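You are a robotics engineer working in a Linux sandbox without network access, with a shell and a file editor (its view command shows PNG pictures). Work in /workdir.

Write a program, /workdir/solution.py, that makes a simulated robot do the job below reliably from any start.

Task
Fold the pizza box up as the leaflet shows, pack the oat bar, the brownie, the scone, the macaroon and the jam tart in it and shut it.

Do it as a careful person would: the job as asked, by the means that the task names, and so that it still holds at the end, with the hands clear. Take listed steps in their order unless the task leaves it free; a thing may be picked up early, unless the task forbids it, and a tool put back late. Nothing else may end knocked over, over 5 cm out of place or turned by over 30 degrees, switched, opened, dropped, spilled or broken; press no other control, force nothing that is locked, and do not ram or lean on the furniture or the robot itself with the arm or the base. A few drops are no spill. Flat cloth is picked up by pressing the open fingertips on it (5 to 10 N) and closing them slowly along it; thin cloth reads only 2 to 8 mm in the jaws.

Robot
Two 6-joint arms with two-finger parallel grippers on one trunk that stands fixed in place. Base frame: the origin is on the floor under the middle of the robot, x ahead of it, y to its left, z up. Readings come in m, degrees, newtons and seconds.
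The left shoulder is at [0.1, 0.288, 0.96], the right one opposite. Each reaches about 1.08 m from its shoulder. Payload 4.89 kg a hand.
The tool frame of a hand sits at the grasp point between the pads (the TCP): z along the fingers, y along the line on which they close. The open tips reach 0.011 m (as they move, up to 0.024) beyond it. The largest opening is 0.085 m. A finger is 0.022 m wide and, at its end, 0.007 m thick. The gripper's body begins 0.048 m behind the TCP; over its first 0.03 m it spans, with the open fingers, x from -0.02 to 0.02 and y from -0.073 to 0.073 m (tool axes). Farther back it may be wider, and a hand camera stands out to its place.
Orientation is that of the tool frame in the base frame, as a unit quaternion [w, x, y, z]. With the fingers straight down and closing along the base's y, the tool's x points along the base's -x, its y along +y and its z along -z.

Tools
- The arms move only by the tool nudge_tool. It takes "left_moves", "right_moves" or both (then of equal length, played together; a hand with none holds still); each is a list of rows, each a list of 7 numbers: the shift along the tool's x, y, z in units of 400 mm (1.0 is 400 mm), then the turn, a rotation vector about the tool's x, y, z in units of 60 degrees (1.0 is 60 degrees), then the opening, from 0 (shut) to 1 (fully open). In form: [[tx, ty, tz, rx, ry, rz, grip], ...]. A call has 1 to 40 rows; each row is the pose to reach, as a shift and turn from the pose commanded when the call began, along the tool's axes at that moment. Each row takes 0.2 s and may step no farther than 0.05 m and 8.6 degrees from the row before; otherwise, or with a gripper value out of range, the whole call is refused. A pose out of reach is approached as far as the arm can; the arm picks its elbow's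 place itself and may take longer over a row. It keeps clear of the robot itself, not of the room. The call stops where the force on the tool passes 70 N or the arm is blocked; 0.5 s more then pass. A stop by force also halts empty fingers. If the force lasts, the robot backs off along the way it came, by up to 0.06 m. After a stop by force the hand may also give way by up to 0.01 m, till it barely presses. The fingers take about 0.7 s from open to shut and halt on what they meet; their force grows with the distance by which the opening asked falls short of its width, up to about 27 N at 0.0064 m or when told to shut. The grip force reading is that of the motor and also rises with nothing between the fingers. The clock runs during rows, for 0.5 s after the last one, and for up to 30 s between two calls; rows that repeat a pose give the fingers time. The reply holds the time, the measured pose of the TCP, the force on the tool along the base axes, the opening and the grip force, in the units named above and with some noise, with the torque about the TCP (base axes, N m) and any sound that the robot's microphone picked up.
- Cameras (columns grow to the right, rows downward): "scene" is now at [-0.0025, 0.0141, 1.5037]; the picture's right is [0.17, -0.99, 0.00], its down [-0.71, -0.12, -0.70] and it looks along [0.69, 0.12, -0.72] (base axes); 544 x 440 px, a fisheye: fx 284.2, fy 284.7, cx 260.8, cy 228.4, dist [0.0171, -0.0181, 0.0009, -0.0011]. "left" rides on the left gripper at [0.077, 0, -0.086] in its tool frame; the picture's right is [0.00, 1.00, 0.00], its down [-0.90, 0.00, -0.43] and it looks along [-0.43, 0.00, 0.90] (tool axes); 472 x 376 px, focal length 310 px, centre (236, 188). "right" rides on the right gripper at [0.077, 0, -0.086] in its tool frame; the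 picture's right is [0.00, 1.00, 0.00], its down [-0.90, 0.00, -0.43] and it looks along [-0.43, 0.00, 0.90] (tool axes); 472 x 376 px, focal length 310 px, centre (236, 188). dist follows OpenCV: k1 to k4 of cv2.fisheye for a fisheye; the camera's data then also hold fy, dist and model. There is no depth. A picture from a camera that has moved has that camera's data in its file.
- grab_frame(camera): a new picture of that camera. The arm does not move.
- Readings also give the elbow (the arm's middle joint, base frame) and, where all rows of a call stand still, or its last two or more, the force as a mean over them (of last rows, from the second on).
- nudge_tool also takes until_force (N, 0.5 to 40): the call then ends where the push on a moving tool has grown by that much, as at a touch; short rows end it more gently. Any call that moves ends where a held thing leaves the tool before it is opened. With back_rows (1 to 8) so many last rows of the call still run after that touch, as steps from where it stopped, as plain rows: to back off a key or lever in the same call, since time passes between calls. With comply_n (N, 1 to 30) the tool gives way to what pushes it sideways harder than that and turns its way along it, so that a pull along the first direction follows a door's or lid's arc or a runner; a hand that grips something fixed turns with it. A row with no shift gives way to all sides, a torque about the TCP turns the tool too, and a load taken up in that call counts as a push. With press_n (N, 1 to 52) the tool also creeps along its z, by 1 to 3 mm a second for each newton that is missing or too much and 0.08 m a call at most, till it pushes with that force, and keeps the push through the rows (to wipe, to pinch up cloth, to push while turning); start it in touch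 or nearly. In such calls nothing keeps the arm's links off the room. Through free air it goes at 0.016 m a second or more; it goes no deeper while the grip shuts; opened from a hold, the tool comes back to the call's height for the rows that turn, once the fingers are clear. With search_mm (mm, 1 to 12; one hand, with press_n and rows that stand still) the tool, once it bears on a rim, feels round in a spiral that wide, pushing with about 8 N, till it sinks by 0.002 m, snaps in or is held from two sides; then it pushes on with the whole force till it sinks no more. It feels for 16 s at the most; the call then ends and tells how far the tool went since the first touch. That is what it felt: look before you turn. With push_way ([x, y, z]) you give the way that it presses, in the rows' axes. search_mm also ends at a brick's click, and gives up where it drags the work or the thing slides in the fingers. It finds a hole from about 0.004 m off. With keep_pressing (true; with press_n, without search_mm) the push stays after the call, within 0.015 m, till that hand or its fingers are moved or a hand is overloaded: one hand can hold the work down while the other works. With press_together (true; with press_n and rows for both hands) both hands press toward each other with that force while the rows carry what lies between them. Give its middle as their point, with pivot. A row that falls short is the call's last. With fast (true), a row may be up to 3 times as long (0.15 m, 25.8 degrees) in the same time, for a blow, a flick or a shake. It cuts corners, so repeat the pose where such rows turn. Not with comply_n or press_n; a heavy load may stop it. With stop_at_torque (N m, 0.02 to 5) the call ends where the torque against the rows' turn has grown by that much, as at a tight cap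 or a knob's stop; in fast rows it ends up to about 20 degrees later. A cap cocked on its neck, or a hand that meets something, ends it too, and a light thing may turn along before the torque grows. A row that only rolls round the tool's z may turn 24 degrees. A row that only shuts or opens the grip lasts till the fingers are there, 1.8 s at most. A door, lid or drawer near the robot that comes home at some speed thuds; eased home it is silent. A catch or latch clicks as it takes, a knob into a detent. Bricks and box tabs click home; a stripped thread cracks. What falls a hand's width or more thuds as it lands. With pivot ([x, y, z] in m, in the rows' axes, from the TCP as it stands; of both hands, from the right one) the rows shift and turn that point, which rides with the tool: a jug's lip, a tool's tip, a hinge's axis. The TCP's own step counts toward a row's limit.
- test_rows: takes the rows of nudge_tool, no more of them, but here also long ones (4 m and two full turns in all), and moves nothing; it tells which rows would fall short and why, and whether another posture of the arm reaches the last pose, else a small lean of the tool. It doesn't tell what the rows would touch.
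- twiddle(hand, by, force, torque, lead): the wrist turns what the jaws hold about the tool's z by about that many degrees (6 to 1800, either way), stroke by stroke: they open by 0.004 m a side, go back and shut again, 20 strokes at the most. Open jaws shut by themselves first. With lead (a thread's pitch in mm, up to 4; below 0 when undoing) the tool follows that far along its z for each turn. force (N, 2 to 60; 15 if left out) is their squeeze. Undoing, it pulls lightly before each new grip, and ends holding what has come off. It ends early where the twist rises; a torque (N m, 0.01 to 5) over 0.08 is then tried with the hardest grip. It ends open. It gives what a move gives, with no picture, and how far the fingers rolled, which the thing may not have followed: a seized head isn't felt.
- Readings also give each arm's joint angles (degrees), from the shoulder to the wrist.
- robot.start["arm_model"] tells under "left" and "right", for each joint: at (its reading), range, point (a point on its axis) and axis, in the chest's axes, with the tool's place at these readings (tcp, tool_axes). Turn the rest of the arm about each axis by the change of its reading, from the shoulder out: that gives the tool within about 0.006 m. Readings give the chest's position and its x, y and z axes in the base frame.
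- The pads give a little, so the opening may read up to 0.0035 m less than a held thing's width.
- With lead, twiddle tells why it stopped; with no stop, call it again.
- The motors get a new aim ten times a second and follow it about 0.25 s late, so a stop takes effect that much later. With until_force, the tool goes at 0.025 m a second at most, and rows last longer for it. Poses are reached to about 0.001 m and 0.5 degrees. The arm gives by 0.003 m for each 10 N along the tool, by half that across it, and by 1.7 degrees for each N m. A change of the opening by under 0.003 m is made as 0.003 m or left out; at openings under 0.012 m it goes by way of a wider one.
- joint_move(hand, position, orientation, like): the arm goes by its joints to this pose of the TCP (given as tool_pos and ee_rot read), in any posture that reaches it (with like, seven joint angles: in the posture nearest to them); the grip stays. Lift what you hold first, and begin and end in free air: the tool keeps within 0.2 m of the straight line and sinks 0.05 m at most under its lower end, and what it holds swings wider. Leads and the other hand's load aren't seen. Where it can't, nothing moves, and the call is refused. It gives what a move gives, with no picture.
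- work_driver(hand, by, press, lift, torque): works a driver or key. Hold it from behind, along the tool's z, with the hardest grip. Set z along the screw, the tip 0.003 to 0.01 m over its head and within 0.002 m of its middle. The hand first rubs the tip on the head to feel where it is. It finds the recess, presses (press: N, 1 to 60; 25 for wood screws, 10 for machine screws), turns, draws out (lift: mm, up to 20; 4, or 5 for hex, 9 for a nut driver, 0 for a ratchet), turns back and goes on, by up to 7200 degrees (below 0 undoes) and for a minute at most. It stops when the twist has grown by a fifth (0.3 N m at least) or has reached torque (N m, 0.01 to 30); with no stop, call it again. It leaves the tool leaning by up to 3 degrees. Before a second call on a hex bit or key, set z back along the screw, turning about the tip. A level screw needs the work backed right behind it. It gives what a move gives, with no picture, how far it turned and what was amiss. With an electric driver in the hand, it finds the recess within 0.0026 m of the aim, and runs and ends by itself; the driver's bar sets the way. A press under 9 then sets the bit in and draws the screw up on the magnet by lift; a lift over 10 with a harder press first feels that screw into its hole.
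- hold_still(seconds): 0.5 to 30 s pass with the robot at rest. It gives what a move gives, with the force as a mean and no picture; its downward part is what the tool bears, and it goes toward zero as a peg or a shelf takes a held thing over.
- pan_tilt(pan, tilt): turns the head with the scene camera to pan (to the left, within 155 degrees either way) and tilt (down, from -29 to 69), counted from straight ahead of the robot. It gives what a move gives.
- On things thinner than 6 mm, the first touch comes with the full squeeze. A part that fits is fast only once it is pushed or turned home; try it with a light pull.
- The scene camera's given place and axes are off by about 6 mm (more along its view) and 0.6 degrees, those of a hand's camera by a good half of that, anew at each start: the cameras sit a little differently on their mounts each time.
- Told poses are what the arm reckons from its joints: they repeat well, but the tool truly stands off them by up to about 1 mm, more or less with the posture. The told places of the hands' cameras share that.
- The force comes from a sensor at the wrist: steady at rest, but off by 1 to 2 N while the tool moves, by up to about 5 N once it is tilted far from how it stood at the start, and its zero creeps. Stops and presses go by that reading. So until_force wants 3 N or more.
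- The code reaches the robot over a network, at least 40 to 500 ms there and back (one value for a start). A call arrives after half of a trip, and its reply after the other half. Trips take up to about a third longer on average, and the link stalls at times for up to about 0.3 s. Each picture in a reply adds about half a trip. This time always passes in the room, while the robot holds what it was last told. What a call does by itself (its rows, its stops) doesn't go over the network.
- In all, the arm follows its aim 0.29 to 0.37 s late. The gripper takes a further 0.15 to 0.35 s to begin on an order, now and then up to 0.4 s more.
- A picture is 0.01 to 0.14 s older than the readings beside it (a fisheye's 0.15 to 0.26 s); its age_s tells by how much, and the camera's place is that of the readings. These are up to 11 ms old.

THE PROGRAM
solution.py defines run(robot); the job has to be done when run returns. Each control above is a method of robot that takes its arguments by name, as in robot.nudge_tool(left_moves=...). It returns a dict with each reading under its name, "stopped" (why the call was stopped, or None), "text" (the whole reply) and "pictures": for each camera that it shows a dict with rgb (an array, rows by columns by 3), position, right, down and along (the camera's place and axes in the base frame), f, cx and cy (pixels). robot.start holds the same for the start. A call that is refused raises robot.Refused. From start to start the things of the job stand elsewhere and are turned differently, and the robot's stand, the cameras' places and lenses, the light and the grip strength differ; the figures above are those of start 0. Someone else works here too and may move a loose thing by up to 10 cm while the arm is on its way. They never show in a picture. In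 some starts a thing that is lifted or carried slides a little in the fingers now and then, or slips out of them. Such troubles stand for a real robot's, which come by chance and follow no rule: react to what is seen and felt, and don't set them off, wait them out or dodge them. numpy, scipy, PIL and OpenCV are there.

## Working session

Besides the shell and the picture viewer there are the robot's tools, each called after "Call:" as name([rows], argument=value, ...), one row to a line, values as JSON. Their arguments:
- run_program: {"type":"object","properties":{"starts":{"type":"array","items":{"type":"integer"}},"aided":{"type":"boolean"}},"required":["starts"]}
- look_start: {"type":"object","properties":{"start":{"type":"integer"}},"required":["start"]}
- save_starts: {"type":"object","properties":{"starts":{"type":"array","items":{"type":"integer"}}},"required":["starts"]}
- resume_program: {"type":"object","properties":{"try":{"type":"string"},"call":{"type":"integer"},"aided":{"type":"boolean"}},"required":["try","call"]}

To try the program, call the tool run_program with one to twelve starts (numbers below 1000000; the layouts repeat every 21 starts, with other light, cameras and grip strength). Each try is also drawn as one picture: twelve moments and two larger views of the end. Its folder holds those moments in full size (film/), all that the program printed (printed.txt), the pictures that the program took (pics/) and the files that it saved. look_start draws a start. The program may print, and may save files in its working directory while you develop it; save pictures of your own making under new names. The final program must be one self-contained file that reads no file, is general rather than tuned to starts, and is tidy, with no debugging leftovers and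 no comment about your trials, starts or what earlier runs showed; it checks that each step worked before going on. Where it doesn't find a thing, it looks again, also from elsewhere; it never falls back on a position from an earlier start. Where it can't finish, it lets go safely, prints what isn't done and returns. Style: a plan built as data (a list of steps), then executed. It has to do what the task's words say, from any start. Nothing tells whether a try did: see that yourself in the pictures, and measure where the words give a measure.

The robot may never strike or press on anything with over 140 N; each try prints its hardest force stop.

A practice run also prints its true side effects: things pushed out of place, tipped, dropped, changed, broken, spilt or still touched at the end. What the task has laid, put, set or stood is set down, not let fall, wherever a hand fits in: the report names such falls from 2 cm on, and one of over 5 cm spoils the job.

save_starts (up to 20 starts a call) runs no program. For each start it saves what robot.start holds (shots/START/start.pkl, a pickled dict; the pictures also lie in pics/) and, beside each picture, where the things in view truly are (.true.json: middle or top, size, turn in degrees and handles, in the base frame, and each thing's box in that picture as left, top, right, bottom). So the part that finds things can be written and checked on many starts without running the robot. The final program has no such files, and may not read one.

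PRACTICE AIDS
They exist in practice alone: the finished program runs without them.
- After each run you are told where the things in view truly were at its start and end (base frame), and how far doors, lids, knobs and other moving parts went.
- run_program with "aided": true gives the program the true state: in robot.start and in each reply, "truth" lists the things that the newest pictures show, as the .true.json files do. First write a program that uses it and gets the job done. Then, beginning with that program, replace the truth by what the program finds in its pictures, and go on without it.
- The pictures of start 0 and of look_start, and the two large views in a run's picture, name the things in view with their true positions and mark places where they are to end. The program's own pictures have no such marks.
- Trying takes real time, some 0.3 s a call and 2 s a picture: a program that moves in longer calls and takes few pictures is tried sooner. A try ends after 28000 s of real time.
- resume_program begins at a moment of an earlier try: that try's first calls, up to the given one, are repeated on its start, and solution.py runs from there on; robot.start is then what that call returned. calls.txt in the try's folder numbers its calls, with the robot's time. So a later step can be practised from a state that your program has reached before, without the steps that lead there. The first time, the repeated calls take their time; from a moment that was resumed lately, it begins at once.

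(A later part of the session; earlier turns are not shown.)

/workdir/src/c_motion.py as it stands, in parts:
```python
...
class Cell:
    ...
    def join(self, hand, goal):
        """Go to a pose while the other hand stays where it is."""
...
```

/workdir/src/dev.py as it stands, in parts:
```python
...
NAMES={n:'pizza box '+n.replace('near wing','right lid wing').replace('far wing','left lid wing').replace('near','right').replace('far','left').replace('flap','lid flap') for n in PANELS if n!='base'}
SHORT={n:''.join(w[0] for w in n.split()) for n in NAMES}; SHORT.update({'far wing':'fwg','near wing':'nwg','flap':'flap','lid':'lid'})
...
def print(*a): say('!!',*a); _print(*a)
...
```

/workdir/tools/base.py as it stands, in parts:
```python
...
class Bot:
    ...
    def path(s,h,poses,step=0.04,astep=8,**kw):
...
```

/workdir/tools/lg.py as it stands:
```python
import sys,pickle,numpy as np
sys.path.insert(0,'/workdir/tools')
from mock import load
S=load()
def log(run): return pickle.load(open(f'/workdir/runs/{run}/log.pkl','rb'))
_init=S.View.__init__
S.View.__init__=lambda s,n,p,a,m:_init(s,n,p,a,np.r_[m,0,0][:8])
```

```bash
cd /workdir; for r in runs/051*; do s=$(stat -c %Y $r/solution.py); e=$(stat -c %Y $r/printed.txt); echo "$r $(date -d @$s +%T) dur $((e-s))"; done; for s in 105 106 111 113; do echo "--- $s"; awk '/== shut the lid/{f=1} f' runs/051_start$s/trace.txt | grep -E "swing_lid|true|look |!!|#" | grep -vE "hold_still|grab_frame|join" | cut -c1-190 | head -24; done
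```

```text
runs/051_start105 18:27:31 dur 2261
runs/051_start106 18:27:07 dur 2343
runs/051_start108 18:27:33 dur 2069
runs/051_start110 18:27:07 dur 1639
runs/051_start111 18:26:37 dur 2359
runs/051_start112 18:26:38 dur 1223
runs/051_start113 18:26:37 dur 2645
runs/051_start114 18:27:05 dur 2327
runs/051_start116 18:27:05 dur 2448
runs/051_start119 18:26:38 dur 909
runs/051_start121 18:27:29 dur 2091
runs/051_start125 18:27:33 dur 2318
--- 105
     look 83 left ok moved [ 1.2 -0.4] err [-0.1  0.8] 0.1 {'bw': 36, 'lid': 3}
587 1378.2 left park<make_way<swing_lid<shut_lid n12  p[0.4408, 0.4193, 1.0398] F[-0.1, -0.1, 0.3] w0.0852 g0.0 oF[0.0, -1.0, 0.0]  
592 1390.8 left swing_lid<shut_lid n3  p[0.7382, 0.2356, 0.8182] F[0.3, 1.0, 0.9] w0.0 g36.2 oF[-7.0, -1.0, 0.0]  
593 1393.2 left press<swing_lid<shut_lid n8 {'press_n': 22, 'keep_pressing': True} p[0.7384, 0.2356, 0.8134] F[-5.2, 0.6, 21.2] w0.0 g35.4 oF[-7.0, -1.0, 0.0]  
   # hood left [ 0.0003 -0.0001 -0.0016]
594 1395.0 right swing_lid<shut_lid n4  p[0.6844, -0.0733, 0.7943] F[-7.1, -1.1, -0.3] w0.0 g35.1 oF[-5.0, 1.0, 21.0]  
595 1404.6 right swing_lid<shut_lid n40 {'until_force': 26} p[0.69, 0.0647, 0.8393] F[-2.8, -1.8, 3.2] w0.0 g35.1 oF[-3.0, 2.0, 23.0]  
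596 1407.1 right swing_lid<shut_lid n7 {'until_force': 26} p[0.6901, 0.0818, 0.8283] F[-2.1, -1.4, 2.4] w0.0 g35.2 oF[-3.0, 1.0, 23.0]  
   # swung [-2.1 -1.4  2.4]
597 1409.6 left swing_lid<shut_lid n8  p[0.738, 0.2858, 0.8534] F[0.0, 0.3, -0.3] w0.0 g36.5 oF[-4.0, -2.0, 3.0]  
598 1411.2 right swing_lid<shut_lid n4  p[0.6906, 0.0826, 0.8199] F[-2.5, -1.9, 2.2] w0.0 g35.5 oF[0.0, 0.0, 0.0]  
600 1423.5 right swing_lid<shut_lid n4  p[0.6908, 0.0828, 0.8789] F[-3.2, -1.5, 1.0] w0.0 g35.1 oF[0.0, 0.0, 0.0]  
     true {'lid': 54, 'nbe': 89}
     look 85 right ok moved [2.1 0.1] err [1.5 0.4] -0.1 {'lid': 52, 'bw': 53}
!! shut the lid: the lid did not stay shut
     look 87 left ok moved [ 0.6 -1.4] err [0.9 0.2] -0.2 
     look 88 left ok moved [0.4 0.1] err [1.3 0.3] -0.3 {'bw': 51, 'lid': 54}
     true {'bw': 51}
619 1461.3 left swing_lid<shut_lid n3  p[0.7414, 0.2349, 0.818] F[0.1, 0.7, 0.8] w0.0 g35.1 oF[-7.0, -1.0, 0.0]  
620 1463.7 left press<swing_lid<shut_lid n8 {'press_n': 22, 'keep_pressing': True} p[0.7415, 0.235, 0.814] F[-5.6, 0.1, 22.7] w0.0 g34.6 oF[-6.0, -1.0, 0.0]  
   # hood left [ 0.0009 -0.0008 -0.001 ]
621 1465.4 right swing_lid<shut_lid n4  p[0.6849, -0.0731, 0.7946] F[-6.7, -0.8, 0.2] w0.0 g36.3 oF[-5.0, 0.0, 20.0]  
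622 1475.8 right swing_lid<shut_lid n40 {'until_force': 26} p[0.6917, 0.0649, 0.8388] F[-3.2, -1.6, 1.5] w0.0 g36.5 oF[-4.0, 1.0, 22.0]  
623 1478.4 right swing_lid<shut_lid n7 {'until_force': 26} p[0.6924, 0.082, 0.8284] F[-2.7, -3.0, 2.3] w0.0 g36.2 oF[-4.0, 1.0, 22.0]  
--- 106
     look 89 left ok moved [-1.2  0.5] err [ 1.1 -0.7] 0.0 {'bw': 35, 'lid': 5}
650 1492.3 left park<make_way<swing_lid<shut_lid n13  p[0.4256, 0.3212, 1.0397] F[0.1, 1.2, -0.6] w0.0851 g0.1 oF[-0.0, 0.0, -0.0]  
655 1501.1 left swing_lid<shut_lid n3  p[0.689, 0.2341, 0.8186] F[0.6, 1.5, 0.6] w0.0 g33.0 oF[2.0, -1.0, -2.0]  
656 1503.5 left press<swing_lid<shut_lid n8 {'press_n': 22, 'keep_pressing': True} p[0.689, 0.2342, 0.8148] F[-4.9, 0.7, 21.9] w0.0 g31.5 oF[2.0, -1.0, -2.0]  
   # hood left [ 0.0001  0.0003 -0.001 ]
657 1505.0 right swing_lid<shut_lid n4  p[0.64, -0.0744, 0.7952] F[1.7, -1.0, -1.5] w0.0 g32.4 oF[-4.0, 1.0, 21.0]  
658 1514.4 right swing_lid<shut_lid n40 {'until_force': 26} p[0.6446, 0.0642, 0.841] F[0.5, -0.8, 2.6] w0.0 g32.2 oF[-2.0, 2.0, 21.0]  
659 1516.9 right swing_lid<shut_lid n7 {'until_force': 26} p[0.6449, 0.0808, 0.829] F[1.0, -1.9, 1.1] w0.0 g31.9 oF[-2.0, 2.0, 21.0]  
   # swung [ 1.  -1.9  1.1]
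660 1519.2 left swing_lid<shut_lid n8  p[0.6889, 0.2838, 0.8554] F[0.6, 1.5, 0.0] w0.0 g32.7 oF[0.0, -1.0, 1.0]  
661 1520.8 right swing_lid<shut_lid n4  p[0.6452, 0.0815, 0.8211] F[0.9, 0.8, 1.3] w0.0 g32.2 oF[1.0, 2.0, 0.0]  
663 1531.9 right swing_lid<shut_lid n4  p[0.6449, 0.0812, 0.8799] F[1.1, -0.2, -1.1] w0.0 g32.2 oF[1.0, 2.0, -0.0]  
     true {'lid': 54, 'nbe': 89}
     look 91 right ok moved [ 1.1 -1. ] err [ 1.4 -1.9] 0.4 {'lid': 51, 'bw': 55}
!! shut the lid: the lid did not stay shut
     look 93 left ok moved [-1.6 -0.8] err [ 2.1 -0.8] 0.2 
     look 94 left ok moved [-0.3  0.6] err [ 1.8 -0.2] 0.2 {'bw': 54, 'lid': 52}
     true {'bw': 52}
682 1564.8 left swing_lid<shut_lid n3  p[0.691, 0.2346, 0.8189] F[0.6, 1.7, 0.4] w0.0 g32.5 oF[2.0, -1.0, -1.0]  
683 1567.2 left press<swing_lid<shut_lid n8 {'press_n': 22, 'keep_pressing': True} p[0.6912, 0.2348, 0.8145] F[-5.0, 1.5, 21.6] w0.0 g31.1 oF[2.0, -1.0, -2.0]  
   # hood left [-0.      0.0004 -0.0013]
684 1568.7 right swing_lid<shut_lid n4  p[0.6395, -0.0736, 0.7958] F[2.0, -0.7, -1.8] w0.0 g31.1 oF[-4.0, 1.0, 21.0]  
685 1579.0 right swing_lid<shut_lid n40 {'until_force': 26} p[0.6456, 0.0647, 0.8397] F[0.4, 0.0, 0.3] w0.0 g30.9 oF[-2.0, 3.0, 21.0]  
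686 1581.5 right swing_lid<shut_lid n7 {'until_force': 26} p[0.6457, 0.0815, 0.8286] F[0.8, -1.5, 0.8] w0.0 g30.7 oF[-2.0, 4.0, 21.0]  
--- 111
     look 81 left ok moved [-0.7  0.7] err [-1.2 -0.2] -0.1 {'bw': 36, 'lid': 3}
607 1382.8 left park<make_way<swing_lid<shut_lid n15  p[0.4391, 0.4209, 1.0399] F[1.4, 0.5, -1.4] w0.0853 g0.1 oF[0.0, 1.0, 1.0]  
612 1391.8 left swing_lid<shut_lid n3  p[0.6838, 0.2373, 0.8187] F[0.0, 0.7, -0.7] w0.0 g28.4 oF[-2.0, -2.0, 0.0]  
613 1394.2 left press<swing_lid<shut_lid n8 {'press_n': 22, 'keep_pressing': True} p[0.6839, 0.2379, 0.8131] F[-4.0, -0.1, 21.4] w0.0 g24.9 oF[-2.0, -2.0, 0.0]  
   # hood left [ 0.0003  0.0008 -0.0021]
614 1395.8 right swing_lid<shut_lid n4  p[0.6337, -0.0732, 0.7947] F[-1.8, -2.2, 0.4] w0.0 g28.4 oF[-4.0, -0.0, 21.0]  
615 1405.2 right swing_lid<shut_lid n40 {'until_force': 26} p[0.6389, 0.0654, 0.8399] F[-0.3, -2.1, 2.5] w0.0 g28.3 oF[-3.0, 2.0, 21.0]  
616 1408.6 right swing_lid<shut_lid n7 {'until_force': 26} p[0.6388, 0.0822, 0.828] F[0.1, -2.2, 2.5] w0.0 g28.4 oF[-3.0, 2.0, 21.0]  
   # swung [ 0.1 -2.2  2.5]
617 1411.0 left swing_lid<shut_lid n8  p[0.6836, 0.2876, 0.8533] F[0.9, 0.6, -0.4] w0.0 g27.5 oF[-2.0, -1.0, 2.0]  
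618 1412.6 right swing_lid<shut_lid n4  p[0.6393, 0.0839, 0.8196] F[-0.4, 0.0, 2.3] w0.0 g27.4 oF[1.0, 1.0, -1.0]  
620 1423.8 right swing_lid<shut_lid n4  p[0.6387, 0.0831, 0.8783] F[-0.3, -0.7, 0.4] w0.0 g28.5 oF[1.0, 0.0, -0.0]  
     true {'lid': 55, 'nbe': 89}
     look 83 right ok moved [ 1.8 -3.6] err [ 0.2 -3.6] 0.3 {'lid': 48, 'bw': 57}
!! shut the lid: the lid did not stay shut
     look 85 left ok moved [-0.3  1.4] err [-0.2 -0.5] 0.1 
     look 86 left ok moved [0. 0.] err [-0.2 -0.5] -0.0 {'bw': 55, 'lid': 50}
     true {'bw': 51}
639 1457.1 left swing_lid<shut_lid n3  p[0.6857, 0.2366, 0.8178] F[0.3, 1.2, 0.4] w0.0 g28.4 oF[-2.0, -1.0, 0.0]  
640 1459.5 left press<swing_lid<shut_lid n8 {'press_n': 22, 'keep_pressing': True} p[0.6861, 0.2379, 0.8132] F[-5.4, 0.2, 21.1] w0.0 g25.1 oF[-2.0, -1.0, 0.0]  
   # hood left [ 0.0005  0.0012 -0.002 ]
641 1461.1 right swing_lid<shut_lid n4  p[0.6338, -0.073, 0.794] F[-1.8, -1.2, 0.0] w0.0 g20.8 oF[-5.0, -0.0, 21.0]  
642 1470.6 right swing_lid<shut_lid n40 {'until_force': 26} p[0.6401, 0.0658, 0.839] F[-0.7, -1.4, 1.1] w0.0 g20.7 oF[-4.0, 2.0, 21.0]  
643 1473.1 right swing_lid<shut_lid n7 {'until_force': 26} p[0.6401, 0.082, 0.827] F[-0.2, -0.8, 2.0] w0.0 g21.6 oF[-3.0, 2.0, 21.0]  
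--- 113
     look 79 left ok moved [ 0.2 -0.3] err [1.4 0.9] 0.0 {'bw': 35, 'lid': 3}
570 1456.6 left park<make_way<swing_lid<shut_lid n12  p[0.4392, 0.418, 1.0398] F[0.1, 0.3, -0.1] w0.0853 g0.1 oF[0.0, -0.0, -1.0]  
575 1467.6 left swing_lid<shut_lid n3  p[0.7399, 0.2352, 0.8183] F[0.5, 0.4, -0.2] w0.0 g24.6 oF[1.0, 0.0, -2.0]  
576 1470.2 left press<swing_lid<shut_lid n8 {'press_n': 22, 'keep_pressing': True} p[0.74, 0.2354, 0.8135] F[-5.0, 0.2, 21.2] w0.0 g34.6 oF[0.0, 1.0, -2.0]  
   # hood left [-0.      0.0005 -0.0016]
577 1472.2 right swing_lid<shut_lid n4  p[0.685, -0.0724, 0.7941] F[0.4, 0.5, -2.4] w0.0 g34.6 oF[-4.0, 0.0, 21.0]  
578 1481.9 right swing_lid<shut_lid n40 {'until_force': 26} p[0.691, 0.0659, 0.8397] F[0.8, -0.4, 1.6] w0.0 g34.2 oF[-3.0, 1.0, 22.0]  
579 1484.7 right swing_lid<shut_lid n7 {'until_force': 26} p[0.6921, 0.0826, 0.8286] F[0.2, -1.2, 0.5] w0.0 g34.5 oF[-2.0, 1.0, 22.0]  
   # swung [ 0.2 -1.2  0.5]
580 1487.3 left swing_lid<shut_lid n8  p[0.7396, 0.2851, 0.8538] F[0.8, -0.2, -0.5] w0.0 g23.7 oF[-0.0, -0.0, 0.0]  
581 1489.2 right swing_lid<shut_lid n4  p[0.6924, 0.0837, 0.8201] F[0.2, 0.2, -0.1] w0.0 g34.3 oF[0.0, 1.0, -1.0]  
583 1500.8 right swing_lid<shut_lid n4  p[0.6921, 0.0841, 0.8797] F[0.3, -0.6, -2.3] w0.0 g34.6 oF[1.0, 0.0, -0.0]  
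     true {'lid': 55, 'nbe': 88}
     look 81 right ok moved [ 1.4 -1. ] err [ 2.2 -0.1] 0.1 {'lid': 51, 'bw': 54}
!! shut the lid: the lid did not stay shut
     look 83 left ok moved [-1.8  0.9] err [0.4 2.8] -0.0 
     true {'bw': 51}
     look 84 left ok moved [ 1.  -2.1] err [1.5 0.8] 0.1 {'bw': 52, 'lid': 54}
599 1541.9 left park<make_way<swing_lid<shut_lid n12  p[0.4403, 0.4183, 1.0402] F[0.8, -0.1, 0.0] w0.0853 g0.0 oF[0.0, -1.0, -1.0]  
604 1557.5 left swing_lid<shut_lid n3  p[0.7406, 0.2346, 0.8181] F[0.6, 0.3, 0.6] w0.0 g36.2 oF[0.0, -0.0, -2.0]  
605 1560.2 left press<swing_lid<shut_lid n8 {'press_n': 22, 'keep_pressing': True} p[0.7411, 0.2348, 0.8138] F[-5.7, -0.1, 22.2] w0.0 g34.8 oF[0.0, 0.0, -2.0]  
   # hood left [ 0.0003  0.0001 -0.0013]
606 1562.0 right swing_lid<shut_lid n4  p[0.6851, -0.0723, 0.7942] F[0.9, 0.0, -2.2] w0.0 g35.9 oF[-5.0, -0.0, 22.0]  
607 1571.7 right swing_lid<shut_lid n40 {'until_force': 26} p[0.6919, 0.0662, 0.8391] F[-0.2, -1.0, -1.3] w0.0 g35.8 oF[-4.0, 1.0, 22.0]  
```

```bash
cd /workdir && for r in 045_start20 042_start10 051_start105 051_start106 051_start111 051_start113 051_start114 051_start116; do echo "--- $r"; awk '/== shut the lid/{f=1} f' runs/$r/trace.txt | grep -E "(right|left) (swing_lid|shut_lid)(<shut_lid)? n(4|7|8|3) |true|!!|heard|look .*lid" | grep -vE "p\[[-0-9., ]*0\.(79|81[78]|85|8[78])[0-9]*\]" | sed -E 's/swing_lid<shut_lid//; s/\{.until_force.: 26\}//; s/w0.0 g[0-9.]+//; s/moved \[[^]]*\]//' | cut -c1-150 ; done
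```

```text
--- 045_start20
     true {'wt': 86, 'iw': 93, 'bw': 37, 'flap': 90, 'ns': 89, 'nwg': 85, 'nbe': 91, 'fbe': 90}
     true {'fw': 89, 'fs': 89}
510 1408.8 left  n3  p[0.7473, -0.2118, 0.8203] F[-0.3, -0.5, -0.3]  oF[-1.0, 0.0, 0.0]  
515 1432.1 right  n7  p[0.6443, -0.3272, 0.8276] F[-2.7, -1.3, 2.9]  oF[-0.0, 2.0, 21.0]  
517 1436.5 right  n4  p[0.6448, -0.3267, 0.8193] F[-1.3, 1.0, 4.0]  oF[0.0, -1.0, -0.0]  
     true {'bw': 90, 'lid': 90, 'nwg': 88, 'fwg': 88}
     look 2 left ok  err [ 1.1 -0.1] 0.3 {'lid': 91}
--- 042_start10
--- 051_start105
     look 83 left ok  err [-0.1  0.8] 0.1 {'bw': 36, 'lid': 3}
596 1407.1 right  n7  p[0.6901, 0.0818, 0.8283] F[-2.1, -1.4, 2.4]  oF[-3.0, 1.0, 23.0]  
598 1411.2 right  n4  p[0.6906, 0.0826, 0.8199] F[-2.5, -1.9, 2.2]  oF[0.0, 0.0, 0.0]  
     true {'lid': 54, 'nbe': 89}
     look 85 right ok  err [1.5 0.4] -0.1 {'lid': 52, 'bw': 53}
!! shut the lid: the lid did not stay shut
     look 88 left ok  err [1.3 0.3] -0.3 {'bw': 51, 'lid': 54}
     true {'bw': 51}
623 1478.4 right  n7  p[0.6924, 0.082, 0.8284] F[-2.7, -3.0, 2.3]  oF[-4.0, 1.0, 22.0]  
625 1482.4 right  n4  p[0.6929, 0.0834, 0.8191] F[-1.9, -1.6, 2.2]  oF[0.0, 0.0, -0.0]  
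     true {'nwg': 91}
     look 90 right ok  err [ 1.7 -0.4] 0.0 {'lid': 52, 'bw': 54}
!! shut the lid: the lid did not stay shut
     look 93 left ok  err [0.6 0.8] -0.1 {'bw': 52, 'lid': 54}
651 1555.5 right  n7  p[0.6916, 0.0818, 0.8284] F[-3.8, -2.0, 2.5]  oF[-3.0, 2.0, 23.0]  
653 1559.8 right  n4  p[0.6922, 0.0831, 0.8199] F[-2.5, -1.1, 2.4]  oF[0.0, 0.0, 0.0]  
     true {'bw': 90, 'lid': 89}
     look 95 left ok  err [ 0.3 -0.3] 0.1 {'lid': 91, 'bw': 92}
!! The box is folded, packed and shut.
--- 051_start106
     look 89 left ok  err [ 1.1 -0.7] 0.0 {'bw': 35, 'lid': 5}
659 1516.9 right  n7  p[0.6449, 0.0808, 0.829] F[1.0, -1.9, 1.1]  oF[-2.0, 2.0, 21.0]  
661 1520.8 right  n4  p[0.6452, 0.0815, 0.8211] F[0.9, 0.8, 1.3]  oF[1.0, 2.0, 0.0]  
     true {'lid': 54, 'nbe': 89}
     look 91 right ok  err [ 1.4 -1.9] 0.4 {'lid': 51, 'bw': 55}
!! shut the lid: the lid did not stay shut
     look 94 left ok  err [ 1.8 -0.2] 0.2 {'bw': 54, 'lid': 52}
     true {'bw': 52}
686 1581.5 right  n7  p[0.6457, 0.0815, 0.8286] F[0.8, -1.5, 0.8]  oF[-2.0, 4.0, 21.0]  
688 1585.4 right  n4  p[0.6463, 0.083, 0.8199] F[1.2, -1.1, 1.3]  oF[1.0, 2.0, 0.0]  
     true {'bw': 90, 'lid': 89, 'ns': 91, 'fwg': 88}
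     look 96 left ok  err [ 1.6 -1.3] 0.2 {'lid': 90, 'bw': 92}
!! The box is folded, packed and shut.
--- 051_start111
     look 81 left ok  err [-1.2 -0.2] -0.1 {'bw': 36, 'lid': 3}
616 1408.6 right  n7  p[0.6388, 0.0822, 0.828] F[0.1, -2.2, 2.5]  oF[-3.0, 2.0, 21.0]  
618 1412.6 right  n4  p[0.6393, 0.0839, 0.8196] F[-0.4, 0.0, 2.3]  oF[1.0, 1.0, -1.0]  
     true {'lid': 55, 'nbe': 89}
     look 83 right ok  err [ 0.2 -3.6] 0.3 {'lid': 48, 'bw': 57}
!! shut the lid: the lid did not stay shut
     look 86 left ok  err [-0.2 -0.5] -0.0 {'bw': 55, 'lid': 50}
     true {'bw': 51}
643 1473.1 right  n7  p[0.6401, 0.082, 0.827] F[-0.2, -0.8, 2.0]  oF[-3.0, 2.0, 21.0]  
645 1477.1 right  n4  p[0.64, 0.0832, 0.819] F[-0.7, 0.1, 2.1]  oF[0.0, 0.0, -1.0]  
     true {'lid': 57, 'nwg': 89}
     look 88 right ok  err [ 0.3 -1.4] 0.1 {'lid': 55, 'bw': 59}
!! shut the lid: the lid did not stay shut
     true {'bw': 54}
     look 91 left ok  err [-0.5 -0.8] -0.2 {'bw': 56, 'lid': 55}
671 1545.2 right  n7  p[0.6369, 0.0762, 0.8264] F[-0.2, 0.3, 1.9]  oF[1.0, 5.0, 22.0]  
     true {'bw': 87, 'lid': 86}
     look 93 left ok  err [-0.3 -1. ] -0.2 {'lid': 85, 'bw': 89}
!! The box is folded, packed and shut.
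--- 051_start113
     look 79 left ok  err [1.4 0.9] 0.0 {'bw': 35, 'lid': 3}
579 1484.7 right  n7  p[0.6921, 0.0826, 0.8286] F[0.2, -1.2, 0.5]  oF[-2.0, 1.0, 22.0]  
581 1489.2 right  n4  p[0.6924, 0.0837, 0.8201] F[0.2, 0.2, -0.1]  oF[0.0, 1.0, -1.0]  
     true {'lid': 55, 'nbe': 88}
     look 81 right ok  err [ 2.2 -0.1] 0.1 {'lid': 51, 'bw': 54}
!! shut the lid: the lid did not stay shut
     true {'bw': 51}
     look 84 left ok  err [1.5 0.8] 0.1 {'bw': 52, 'lid': 54}
608 1574.5 right  n7  p[0.6924, 0.0827, 0.8282] F[-0.2, -1.9, -0.1]  oF[-4.0, 0.0, 21.0]  
610 1579.0 right  n4  p[0.6928, 0.0837, 0.8197] F[0.6, -0.7, -0.4]  oF[1.0, 0.0, -1.0]  
     true {'lid': 57}
     look 86 right ok  err [ 2.1 -1.1] 0.2 {'lid': 54, 'bw': 61}
!! shut the lid: the lid did not stay shut
     true {'bw': 54}
     look 89 left ok  err [ 0.3 -0.2] 0.0 {'bw': 57, 'lid': 54}
636 1653.8 right  n7  p[0.6876, 0.0767, 0.825] F[0.0, -1.0, -0.3]  oF[-4.0, 1.0, 21.0]  
     look 91 right ok  err [ 2.  -2.2] 0.2 {'lid': 53, 'bw': 62}
!! shut the lid: the lid did not stay shut
     look 94 right ok  err [-0.4 -0.4] 0.3 {'bw': 58, 'lid': 55}
664 1737.8 right  n7  p[0.687, 0.0775, 0.8267] F[-0.1, 0.7, -0.8]  oF[-0.0, 4.0, 22.0]  
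     true {'bw': 89, 'lid': 88, 'fs': 92}
     look 96 left ok  err [1.8 0. ] -0.1 {'lid': 91, 'bw': 92}
!! The box is folded, packed and shut.
--- 051_start114
     look 81 left ok  err [1.2 0.5] -0.1 {'bw': 35, 'lid': 3}
600 1506.8 right  n7  p[0.6874, 0.0481, 0.8288] F[-1.0, -1.6, 2.5]  oF[-5.0, -0.0, 23.0]  
602 1511.2 right  n4  p[0.6878, 0.0491, 0.82] F[0.2, -0.9, 3.1]  oF[-1.0, 0.0, -3.0]  
     true {'lid': 54, 'nbe': 88}
     look 83 right ok  err [ 1.  -3.7] -0.0 {'lid': 46, 'bw': 59}
!! shut the lid: the lid did not stay shut
     look 86 left ok  err [-0.1 -0.2] -0.2 {'bw': 56, 'lid': 47}
     true {'bw': 51}
627 1581.5 right  n7  p[0.6871, 0.0484, 0.8285] F[-1.2, -1.9, 2.6]  oF[-4.0, 0.0, 22.0]  
629 1585.9 right  n4  p[0.6875, 0.0493, 0.8203] F[0.3, -0.5, 2.6]  oF[-1.0, 0.0, -2.0]  
     true {'nwg': 88}
     look 88 right ok  err [ 1.4 -4.4] -0.3 {'lid': 59, 'bw': 59}
!! shut the lid: the lid did not stay shut
     true {'bw': 37, 'lid': 69, 'flap': 100, 'fwg': 88}
     true {'lid': 54, 'flap': 92}
!! shut the lid: the carton is not seen where it should be
     true {'bw': 43}
!! shut the lid: the carton is not seen where it should be
!! shut the lid: the carton is not seen where it should be
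!! Not done: shut the lid; take the hands away
--- 051_start116
     look 78 right ok  err [ 0.8 -0. ] 0.1 {'bw': 36, 'lid': 2}
568 1386.7 right  n7  p[0.7414, 0.0479, 0.8291] F[-0.8, -2.2, 4.0]  oF[-6.0, 1.0, 23.0]  
570 1390.9 right  n4  p[0.7418, 0.0487, 0.8197] F[0.1, 0.9, 3.0]  oF[-0.0, -2.0, -1.0]  
     true {'lid': 57, 'nbe': 89}
     look 80 right ok  err [ 1.1 -0.6] 0.2 {'lid': 56, 'bw': 59}
!! shut the lid: the lid did not stay shut
     true {'bw': 54}
     look 83 left ok  err [-0.2 -0.4] -0.1 {'bw': 55, 'lid': 55}
596 1462.1 right  n7  p[0.7339, 0.0523, 0.8288] F[-1.5, -0.7, 2.3]  oF[-4.0, 1.0, 23.0]  
598 1466.2 right  n4  p[0.7345, 0.0533, 0.8201] F[-0.3, 0.3, 2.3]  oF[0.0, -1.0, -1.0]  
     true {'lid': 54, 'nwg': 88}
     look 85 right ok  err [ 0.5 -5.3] -0.0 {'lid': 60, 'bw': 59}
!! shut the lid: the lid did not stay shut
     true {'bw': 46, 'lid': 60}
     look 88 left ok  err [-0.3 -1.9] -0.1 {'bw': 48, 'lid': 59}
     true {'bw': 52, 'lid': 56}
624 1537.0 right  n7  p[0.7373, 0.0493, 0.8283] F[-0.7, -1.8, 3.4]  oF[-5.0, 2.0, 22.0]  
626 1541.0 right  n4  p[0.7379, 0.0502, 0.8194] F[-0.1, 0.2, 2.1]  oF[-1.0, -1.0, -1.0]  
     true {'ns': 90}
     look 90 right ok  err [ 0.6 -4.6] 0.2 {'lid': 47, 'bw': 60}
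!! shut the lid: the lid did not stay shut
     look 93 left ok  err [ 0.4 -1.3] 0.1 {'bw': 54, 'lid': 52}
652 1616.5 right  n7  p[0.7367, 0.0424, 0.8258] F[1.0, -0.6, 2.2]  oF[1.0, 4.0, 22.0]  
     look 95 right ok  err [ 0.8 -0.7] 0.1 {'lid': 57, 'bw': 57}
!! shut the lid: the lid did not stay shut
     true {'lid': 58, 'fwg': 88}
     true {'bw': 54}
     look 98 left ok  err [-0.5 -0. ] 0.0 {'bw': 55, 'lid': 57}
!! shut the lid: the lid catches on something
!! Not done: shut the lid; take the hands away
```

```bash
cd /workdir && awk '/== fold the back wall up/{f=1} /== fold the near wing/{f=0} /== raise the lid/{f=1} /== push the box/{f=0} f' runs/051_start108/trace.txt | grep -vE "grab_frame" | cut -c1-200; ls view | head -50
```

```text
== fold the back wall up
248 723.5 right park<make_way<hold<together n15  p[0.4271, -0.5181, 1.0383] F[0.8, 0.5, 0.8] w0.0851 g0.1 oF[0.0, -0.0, 1.0]  
249 728.8 left join<travel<hold<together n16  p[0.6919, -0.1987, 0.8539] F[-0.5, 1.8, -1.2] w0.0423 g0.1 oF[1.0, 0.0, 0.0]  
250 733.1 left hold<together<raise_lid n17 {'until_force': 8} p[0.6928, -0.2, 0.7715] F[0.0, 1.7, -0.9] w0.0423 g0.0 oF[1.0, 0.0, 0.0]  
251 735.6 left press<hold<together<raise_lid n8 {'press_n': 40, 'keep_pressing': True} p[0.6939, -0.2011, 0.7664] F[-6.3, 3.9, 39.4] w0.0458 g8.9 oF[1.0, 0.0, 0.0]  
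252 739.0 right join<travel<look<together n12  p[0.7241, -0.2651, 0.9518] F[1.0, 0.7, 0.4] w0.0851 g0.0 oF[-6.0, 2.0, 39.0]  
253 740.3 hold_still wait<_view<look<together<raise_lid
     look 27 right ok moved [-0.9  1.2] err [0.5 0.8] -0.3 
255 745.1 right join<travel<together<raise_lid n13  p[0.4315, -0.2239, 0.8188] F[1.3, -0.7, 0.5] w0.0 g22.4 oF[-6.0, 3.0, 39.0]  
256 748.0 right raise_lid n10  p[0.4556, -0.2473, 0.7289] F[0.7, -0.2, 0.5] w0.0 g22.7 oF[-6.0, 4.0, 39.0]  
257 752.8 right raise_lid n20  p[0.5082, -0.1996, 0.8258] F[-5.6, 3.1, -6.9] w0.0 g22.4 oF[-4.0, 1.0, 38.0]  
   # raised right 10.2635
258 754.5 hold_still wait<raise_lid
259 758.0 right raise_lid n13  p[0.4281, -0.2033, 0.7897] F[1.6, -0.7, 0.4] w0.0 g22.3 oF[-3.0, 2.0, 38.0]  
260 759.3 right rise<raise_lid n2  p[0.4281, -0.2029, 0.8416] F[1.5, -0.2, 0.1] w0.0 g22.7 oF[-4.0, 2.0, 39.0]  
261 762.7 right join<travel<look<raise_lid n11  p[0.6053, -0.2834, 0.9614] F[0.5, -0.1, 0.1] w0.0851 g0.1 oF[-4.0, 2.0, 39.0]  
262 764.0 hold_still wait<_view<look<raise_lid
     look 28 right ok moved [ 3.1 -1.6] err [0.6 1.2] -0.2 {'bw': 33}
== lay the lid on the table
264 768.5 right join<travel<together<lay_lid n12  p[0.582, -0.3171, 0.8558] F[1.6, 0.4, 0.3] w0.0 g24.5 oF[-4.0, 3.0, 39.0]  
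265 771.5 right lay_lid n11  p[0.5674, -0.3329, 0.7675] F[0.1, 0.9, 2.0] w0.0 g21.1 oF[-4.0, 3.0, 38.0]  
266 776.3 hold_still wait<lay_lid
   # laid right [1.1 0.6 1.8]
267 777.7 right rise<lay_lid n3  p[0.5671, -0.3327, 0.8421] F[0.7, 0.1, 0.3] w0.0 g24.2 oF[-4.0, 3.0, 38.0]  
268 783.8 right join<travel<look<lay_lid n24  p[0.6122, -0.2447, 0.9521] F[0.7, 0.3, -0.3] w0.0851 g0.0 oF[-4.0, 3.0, 38.0]  
269 785.1 hold_still wait<_view<look<lay_lid
     look 29 right ok moved [ 1.2 -1.7] err [ 1.3 -0.5] -0.2 {'bw': 0}
== raise the lid
353 1022.5 left let_go<hold<together n3  p[0.5172, -0.3498, 0.7775] F[1.2, -0.5, -0.3] w0.0423 g0.0 oF[0.0, -0.0, -0.0] stopped in row 3 (left hand): the held thing left the tool; the commanded pose i
354 1023.9 left let_go<hold n3  p[0.5173, -0.3495, 0.8064] F[0.8, 0.0, -0.8] w0.0423 g0.1 oF[0.0, -0.0, -0.0]  
355 1025.2 left rise<let_go<hold n2  p[0.5178, -0.3499, 0.8422] F[0.7, -0.3, 0.0] w0.0423 g0.1 oF[0.0, -0.0, -1.0]  
356 1029.6 left join<travel<hold<together n17  p[0.7013, -0.1968, 0.8525] F[-0.5, 1.6, -1.2] w0.0423 g0.1 oF[0.0, 0.0, 0.0]  
357 1033.9 left hold<together<raise_lid n17 {'until_force': 8} p[0.701, -0.1969, 0.7714] F[-0.9, 2.7, -0.9] w0.0423 g0.1 oF[0.0, 0.0, -0.0]  
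358 1036.4 left press<hold<together<raise_lid n8 {'press_n': 40, 'keep_pressing': True} p[0.7023, -0.1979, 0.7663] F[-7.1, 4.7, 40.2] w0.0458 g9.2 oF[0.0, -0.0, -0.0]  
359 1038.5 right join<travel<look<together n5  p[0.6653, -0.2831, 0.9512] F[0.1, -0.4, -0.1] w0.0851 g0.1 oF[-7.0, 3.0, 40.0]  
360 1039.8 hold_still wait<_view<look<together<raise_lid
     look 37 right ok moved [-4.5 -3.7] err [ 0.1 -0. ] -0.3 
362 1043.5 right join<travel<together<raise_lid n12  p[0.458, -0.251, 0.8185] F[1.2, -0.4, -0.6] w0.0 g24.1 oF[-5.0, 4.0, 40.0]  
363 1046.3 right raise_lid n10  p[0.4829, -0.2756, 0.7285] F[1.4, -0.1, -0.5] w0.0 g23.3 oF[-6.0, 4.0, 40.0]  
364 1051.2 right raise_lid n20  p[0.5352, -0.227, 0.8273] F[-3.9, -2.4, 0.6] w0.0 g24.1 oF[-5.0, 4.0, 39.0]  
   # raised right 5.8813
365 1060.9 hold_still wait<raise_lid
366 1064.4 right raise_lid n13  p[0.4546, -0.2323, 0.7898] F[2.0, -1.3, 0.8] w0.0 g23.5 oF[-5.0, 4.0, 39.0]  
367 1065.7 right rise<raise_lid n2  p[0.454, -0.2325, 0.841] F[1.3, -0.7, -0.3] w0.0 g23.9 oF[-4.0, 4.0, 39.0]  
368 1068.5 right join<travel<look<raise_lid n8  p[0.5552, -0.247, 0.9494] F[1.1, -0.3, -0.4] w0.0851 g0.0 oF[-5.0, 5.0, 39.0]  
369 1069.8 hold_still wait<_view<look<raise_lid
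     look 38 right ok moved [2.4 0.6] err [0.8 1.1] -0.3 {'bw': 38}
a.png
ang.png
b.png
c.png
```

```bash
cd /workdir && ls runs | head -30 | tr '\n' ' '; ls pics | head; for r in runs/00[1-6]*; do echo $r $(ls $r/pics | wc -l) $(ls $r | tr '\n' ' '); done
```

```text
002_start1 004_start10 005_start18 006_start10 007_start10 008_start10 009_start10 010_start10 011_start10 012_start10 013_start10 014_start10 015_start10 016_start10 017_start10 018_start10 019_start10 020_start10 021_start10 022_start10 023_start10 024_start10 025_start10 026_start10 027_start10 028_start10 029_start10 030_start10 031_start10 032_start10 runs/002_start1 6 pics
runs/004_start10 24 calls.txt film film.png pics printed.txt solution.py
runs/005_start18 26 calls.txt film film.png pics printed.txt solution.py
runs/006_start10 42 calls.txt film film.png pics printed.txt solution.py
```

```bash
cd /workdir && python3 - <<'EOF'
from PIL import Image
import glob
fs=sorted(glob.glob('runs/004_start10/pics/*.png'))+sorted(glob.glob('runs/005_start18/pics/*.png'))
W=Image.new('RGB',(7*236,4*200))
for k,f in enumerate(fs[:28]): W.paste(Image.open(f).resize((236,188)),(236*(k%7),200*(k//7)))
W.save('view/a.png'); print([f.split('/')[1][:3]+'/'+f.split('/')[-1][:-4] for f in fs])
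EOF
```

```text
['004/000_left', '004/000_right', '004/000_scene', '004/002_right', '004/005_right', '004/007_right', '004/010_right', '004/012_right', '004/016_right', '004/018_right', '004/021_right', '004/023_right', '005/000_left', '005/000_right', '005/000_scene', '005/007_right', '005/011_right', '005/014_right', '005/018_right', '005/021_right', '005/025_right', '005/027_right', '005/030_right', '005/032_right', '005/036_left']
```

View /workdir/view/a.png

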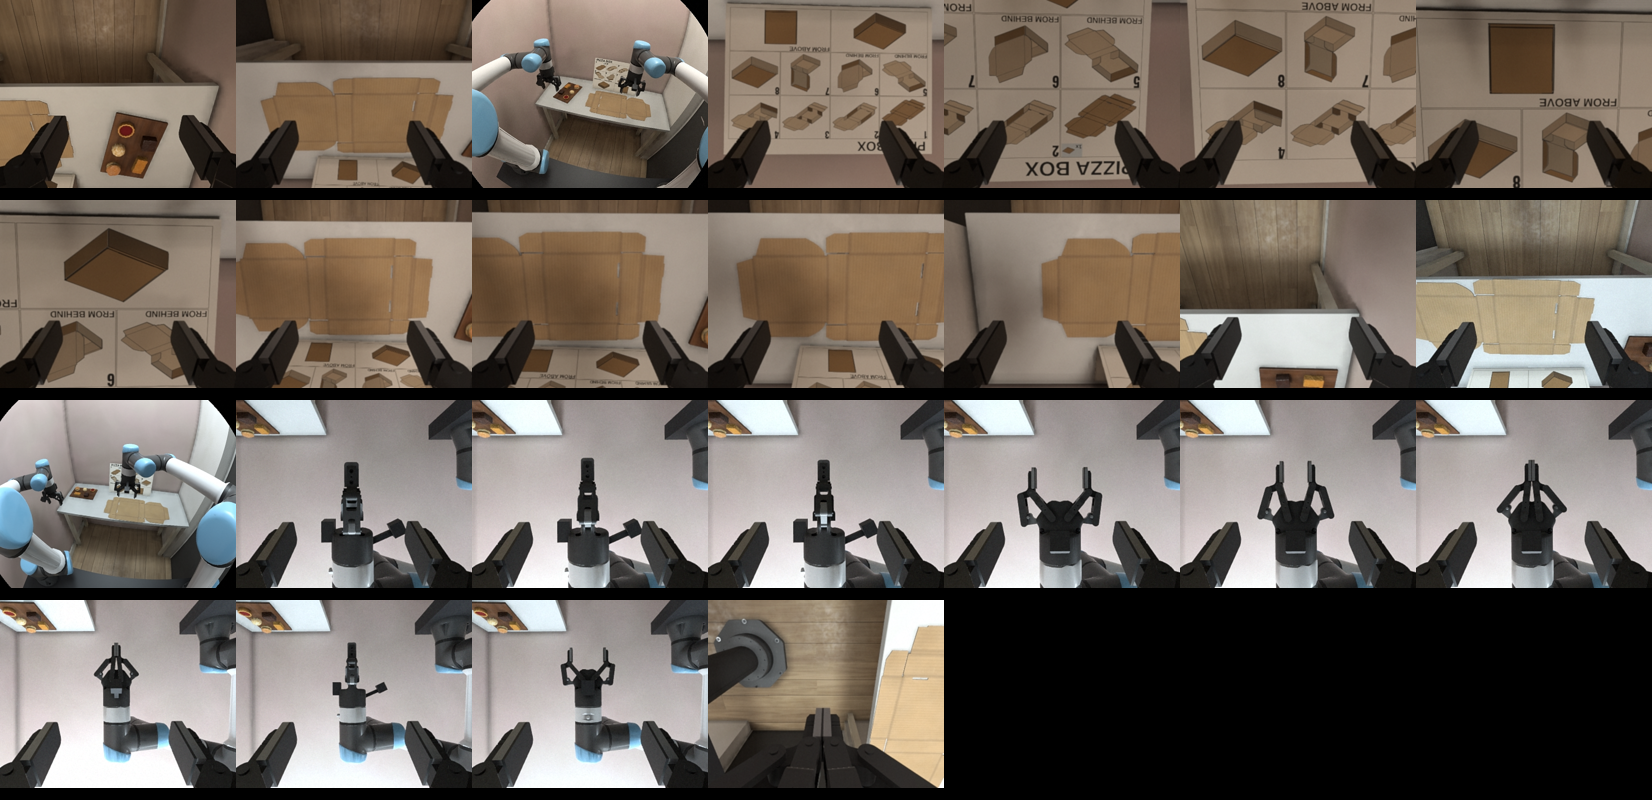

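```bash
cd /workdir && python3 - <<'EOF'
from PIL import Image
W=Image.new('RGB',(1416,564))
for k,f in enumerate(['005','007']): W.paste(Image.open(f'runs/004_start10/pics/{f}_right.png').rotate(180).resize((708,564),Image.LANCZOS),(708*k,0))
W.save('view/a.png')
EOF
```

```text
(no output)
```

View /workdir/view/a.png

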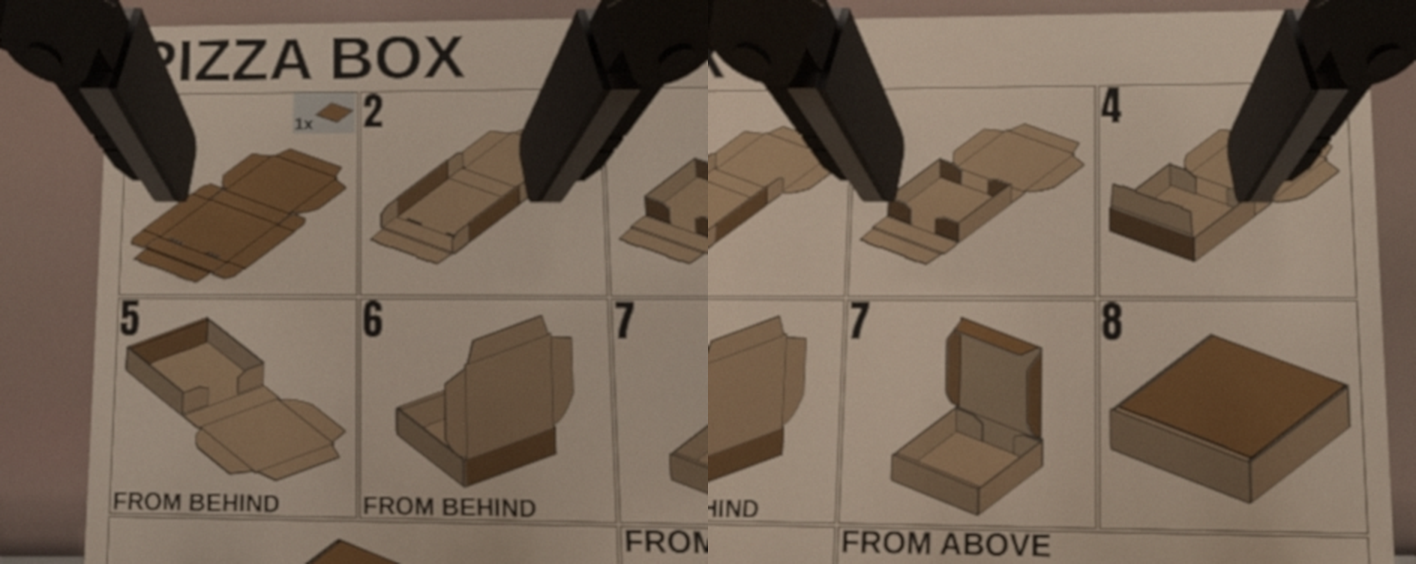

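```bash
cd /workdir && cat > tools/t1.py <<'EOF'
import sys; sys.path.insert(0,'/workdir/tools')
from lg import *
for run in sys.argv[1:]:
    L=log(run); print('--',run); cur={}
    for k,e in enumerate(L):
        now={S.SHORT[n]:e['truth'][t]['now'] for n,t in S.NAMES.items() if t in e['truth']}
        cur.update(now)
        if e['step'].startswith('shut') and 'lid' in now and 'watch' in e: print(k,e['t'],' '.join(f"{a}{'' if a in now else '?'}={cur.get(a)}" for a in('bw','lid','nwg','fwg','flap','ns','fs','nbe','fbe','wt')))
EOF
python3 tools/t1.py 045_start20 051_start105 051_start106 051_start111 051_start113; python3 - <<'EOF'
import sys; sys.path.insert(0,'/workdir/tools')
from lg import *
e=log('051_start105')[-1]
for n in ('pizza box','pizza box lid','pizza box lid flap','pizza box inside top'): print(e['truth'].get(n))
EOF
```

```text
-- 045_start20
0 1401.2 bw=37.1 lid=-0.7 nwg=85.4 fwg?=None flap=90.0 ns=89.1 fs?=None nbe=90.8 fbe=90.3 wt=86.0
2 1450.6 bw=90.2 lid=89.9 nwg=87.8 fwg=87.8 flap?=90.0 ns=89.2 fs=89.2 nbe=90.8 fbe=90.4 wt=86.0
-- 051_start105
85 1426.7 bw?=37.4 lid=54.1 nwg=92.4 fwg?=88.2 flap=92.1 ns=89.1 fs=89.1 nbe=88.9 fbe?=89.6 wt=88.3
87 1443.8 bw?=37.4 lid=54.1 nwg=92.4 fwg=88.1 flap=92.1 ns=89.1 fs?=89.1 nbe=88.9 fbe?=89.6 wt=88.3
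88 1447.7 bw?=37.4 lid=54.1 nwg=92.4 fwg=88.1 flap=92.1 ns=89.1 fs?=89.1 nbe=88.9 fbe?=89.6 wt=88.3
90 1497.8 bw?=51.0 lid=55.0 nwg=90.7 fwg?=88.1 flap=92.1 ns=90.6 fs=90.1 nbe=89.2 fbe?=89.6 wt=88.2
92 1515.1 bw?=51.0 lid=55.0 nwg=90.7 fwg=88.1 flap=92.1 ns=90.6 fs?=90.1 nbe=89.2 fbe?=89.6 wt=88.2
93 1520.0 bw=51.3 lid=55.0 nwg=90.7 fwg=88.1 flap=92.1 ns=90.6 fs?=90.1 nbe=89.2 fbe?=89.6 wt=88.2
95 1574.5 bw=90.1 lid=88.9 nwg=89.7 fwg=88.3 flap=92.1 ns=90.6 fs?=90.1 nbe=90.0 fbe?=89.6 wt=88.1
-- 051_start106
89 1487.7 bw=37.1 lid=-0.7 nwg=93.1 fwg=85.5 flap=93.6 ns=89.1 fs?=89.1 nbe=90.2 fbe=90.0 wt=87.0
91 1534.9 bw?=37.1 lid=54.4 nwg=93.1 fwg?=85.5 flap=93.7 ns=89.1 fs=89.1 nbe=89.0 fbe?=90.0 wt=86.8
93 1550.5 bw?=37.1 lid=54.4 nwg=93.1 fwg=85.8 flap=93.7 ns=89.1 fs?=89.1 nbe=89.0 fbe?=90.0 wt=86.8
94 1553.9 bw?=37.1 lid=54.4 nwg=93.1 fwg=85.8 flap=93.7 ns=89.1 fs?=89.1 nbe=89.0 fbe?=90.0 wt=86.8
96 1599.7 bw=90.3 lid=88.8 nwg=92.9 fwg=88.0 flap=93.7 ns=91.4 fs?=89.1 nbe=90.0 fbe?=90.0 wt=86.7
-- 051_start111
81 1378.1 bw=37.7 lid=-0.6 nwg=92.2 fwg=88.2 flap=90.6 ns=89.3 fs?=89.3 nbe=90.6 fbe=90.1 wt=89.4
83 1427.0 bw?=37.7 lid=54.7 nwg=92.2 fwg?=88.2 flap=90.8 ns=89.2 fs=89.3 nbe=88.7 fbe?=90.1 wt=89.2
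85 1443.0 bw?=37.7 lid=54.7 nwg=92.2 fwg=88.2 flap=90.8 ns=89.2 fs?=89.3 nbe=88.7 fbe?=90.1 wt=89.2
86 1446.5 bw?=37.7 lid=54.7 nwg=92.2 fwg=88.2 flap=90.8 ns=89.2 fs?=89.3 nbe=88.7 fbe?=90.1 wt=89.2
88 1491.5 bw?=51.3 lid=57.3 nwg=88.7 fwg?=88.2 flap=90.8 ns=90.6 fs=89.9 nbe=89.2 fbe?=90.1 wt=89.0
90 1507.4 bw?=51.3 lid=57.6 nwg=88.7 fwg=87.9 flap=90.8 ns=90.6 fs?=89.9 nbe=89.2 fbe?=90.1 wt=89.0
91 1513.7 bw=54.1 lid=57.6 nwg=88.7 fwg=87.9 flap=90.8 ns=90.6 fs=89.9 nbe=89.2 fbe?=90.1 wt=89.0
93 1564.5 bw=86.9 lid=86.5 nwg=87.9 fwg?=87.9 flap=90.7 ns=89.7 fs=90.9 nbe=89.4 fbe?=90.1 wt=88.6
-- 051_start113
79 1451.5 bw=37.8 lid=-0.6 nwg=97.4 fwg?=88.3 flap?=92.6 ns=89.2 fs?=89.2 nbe=90.7 fbe=89.4 wt=88.9
81 1504.5 bw?=37.8 lid=54.7 nwg=97.3 fwg?=88.3 flap=92.6 ns=89.2 fs=89.2 nbe=88.3 fbe?=89.4 wt=88.7
83 1523.8 bw?=37.8 lid=54.7 nwg=97.3 fwg=88.2 flap=92.6 ns?=89.2 fs=89.2 nbe?=88.3 fbe=88.5 wt=88.7
84 1536.8 bw=51.1 lid=54.7 nwg=97.3 fwg=88.2 flap=92.6 ns=89.2 fs?=89.2 nbe=88.3 fbe?=88.5 wt=88.7
86 1594.4 bw?=51.1 lid=57.4 nwg=97.2 fwg?=88.2 flap=92.6 ns=91.1 fs=90.4 nbe=89.0 fbe?=88.5 wt=88.6
88 1614.2 bw=54.0 lid=57.1 nwg=97.2 fwg=88.4 flap=92.6 ns=91.1 fs=90.4 nbe=89.0 fbe?=88.5 wt=88.6
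89 1617.8 bw=54.0 lid=57.1 nwg=97.2 fwg=88.4 flap=92.6 ns=91.1 fs=90.4 nbe=89.0 fbe?=88.5 wt=88.6
91 1674.5 bw?=54.0 lid=57.8 nwg=96.9 fwg?=88.4 flap=92.6 ns=91.0 fs=90.4 nbe=89.0 fbe?=88.5 wt=88.5
93 1693.1 bw?=54.0 lid=58.4 nwg=96.9 fwg=88.4 flap=92.6 ns=91.0 fs?=90.4 nbe=89.0 fbe?=88.5 wt=88.5
94 1706.2 bw=54.3 lid=58.4 nwg=96.9 fwg=88.4 flap=92.6 ns=91.0 fs?=90.4 nbe=89.0 fbe=88.6 wt=88.5
96 1758.2 bw=89.4 lid=87.8 nwg=96.8 fwg=88.5 flap=92.6 ns=90.9 fs=91.5 nbe?=89.0 fbe?=88.6 wt=88.2
{'name': 'pizza box', 'centre': [0.739, 0.129, 0.741], 'size': [0.183, 0.193, 0.003], 'yaw': 180.0, 'tilt': 0, 'foot_top_z': [0.74, 0.743]}
{'name': 'pizza box lid', 'centre': [0.739, 0.124, 0.793], 'moves': 'turns', 'axis': [-1.0, 0.0, 0.0], 'pivot': [0.739, 0.033, 0.791], 'now': 88.9, 'shut_open': [90.0, 0.0]}
{'name': 'pizza box lid flap', 'centre': [0.74, 0.215, 0.774], 'handles': [[0.74, 0.215, 0.761]], 'moves': 'turns', 'axis': [-1.0, 0.0, 0.0], 'pivot': [0.74, 0.216, 0.795], 'now': 92.1, 'shut_open': [90.0, 0.0]}
None
```

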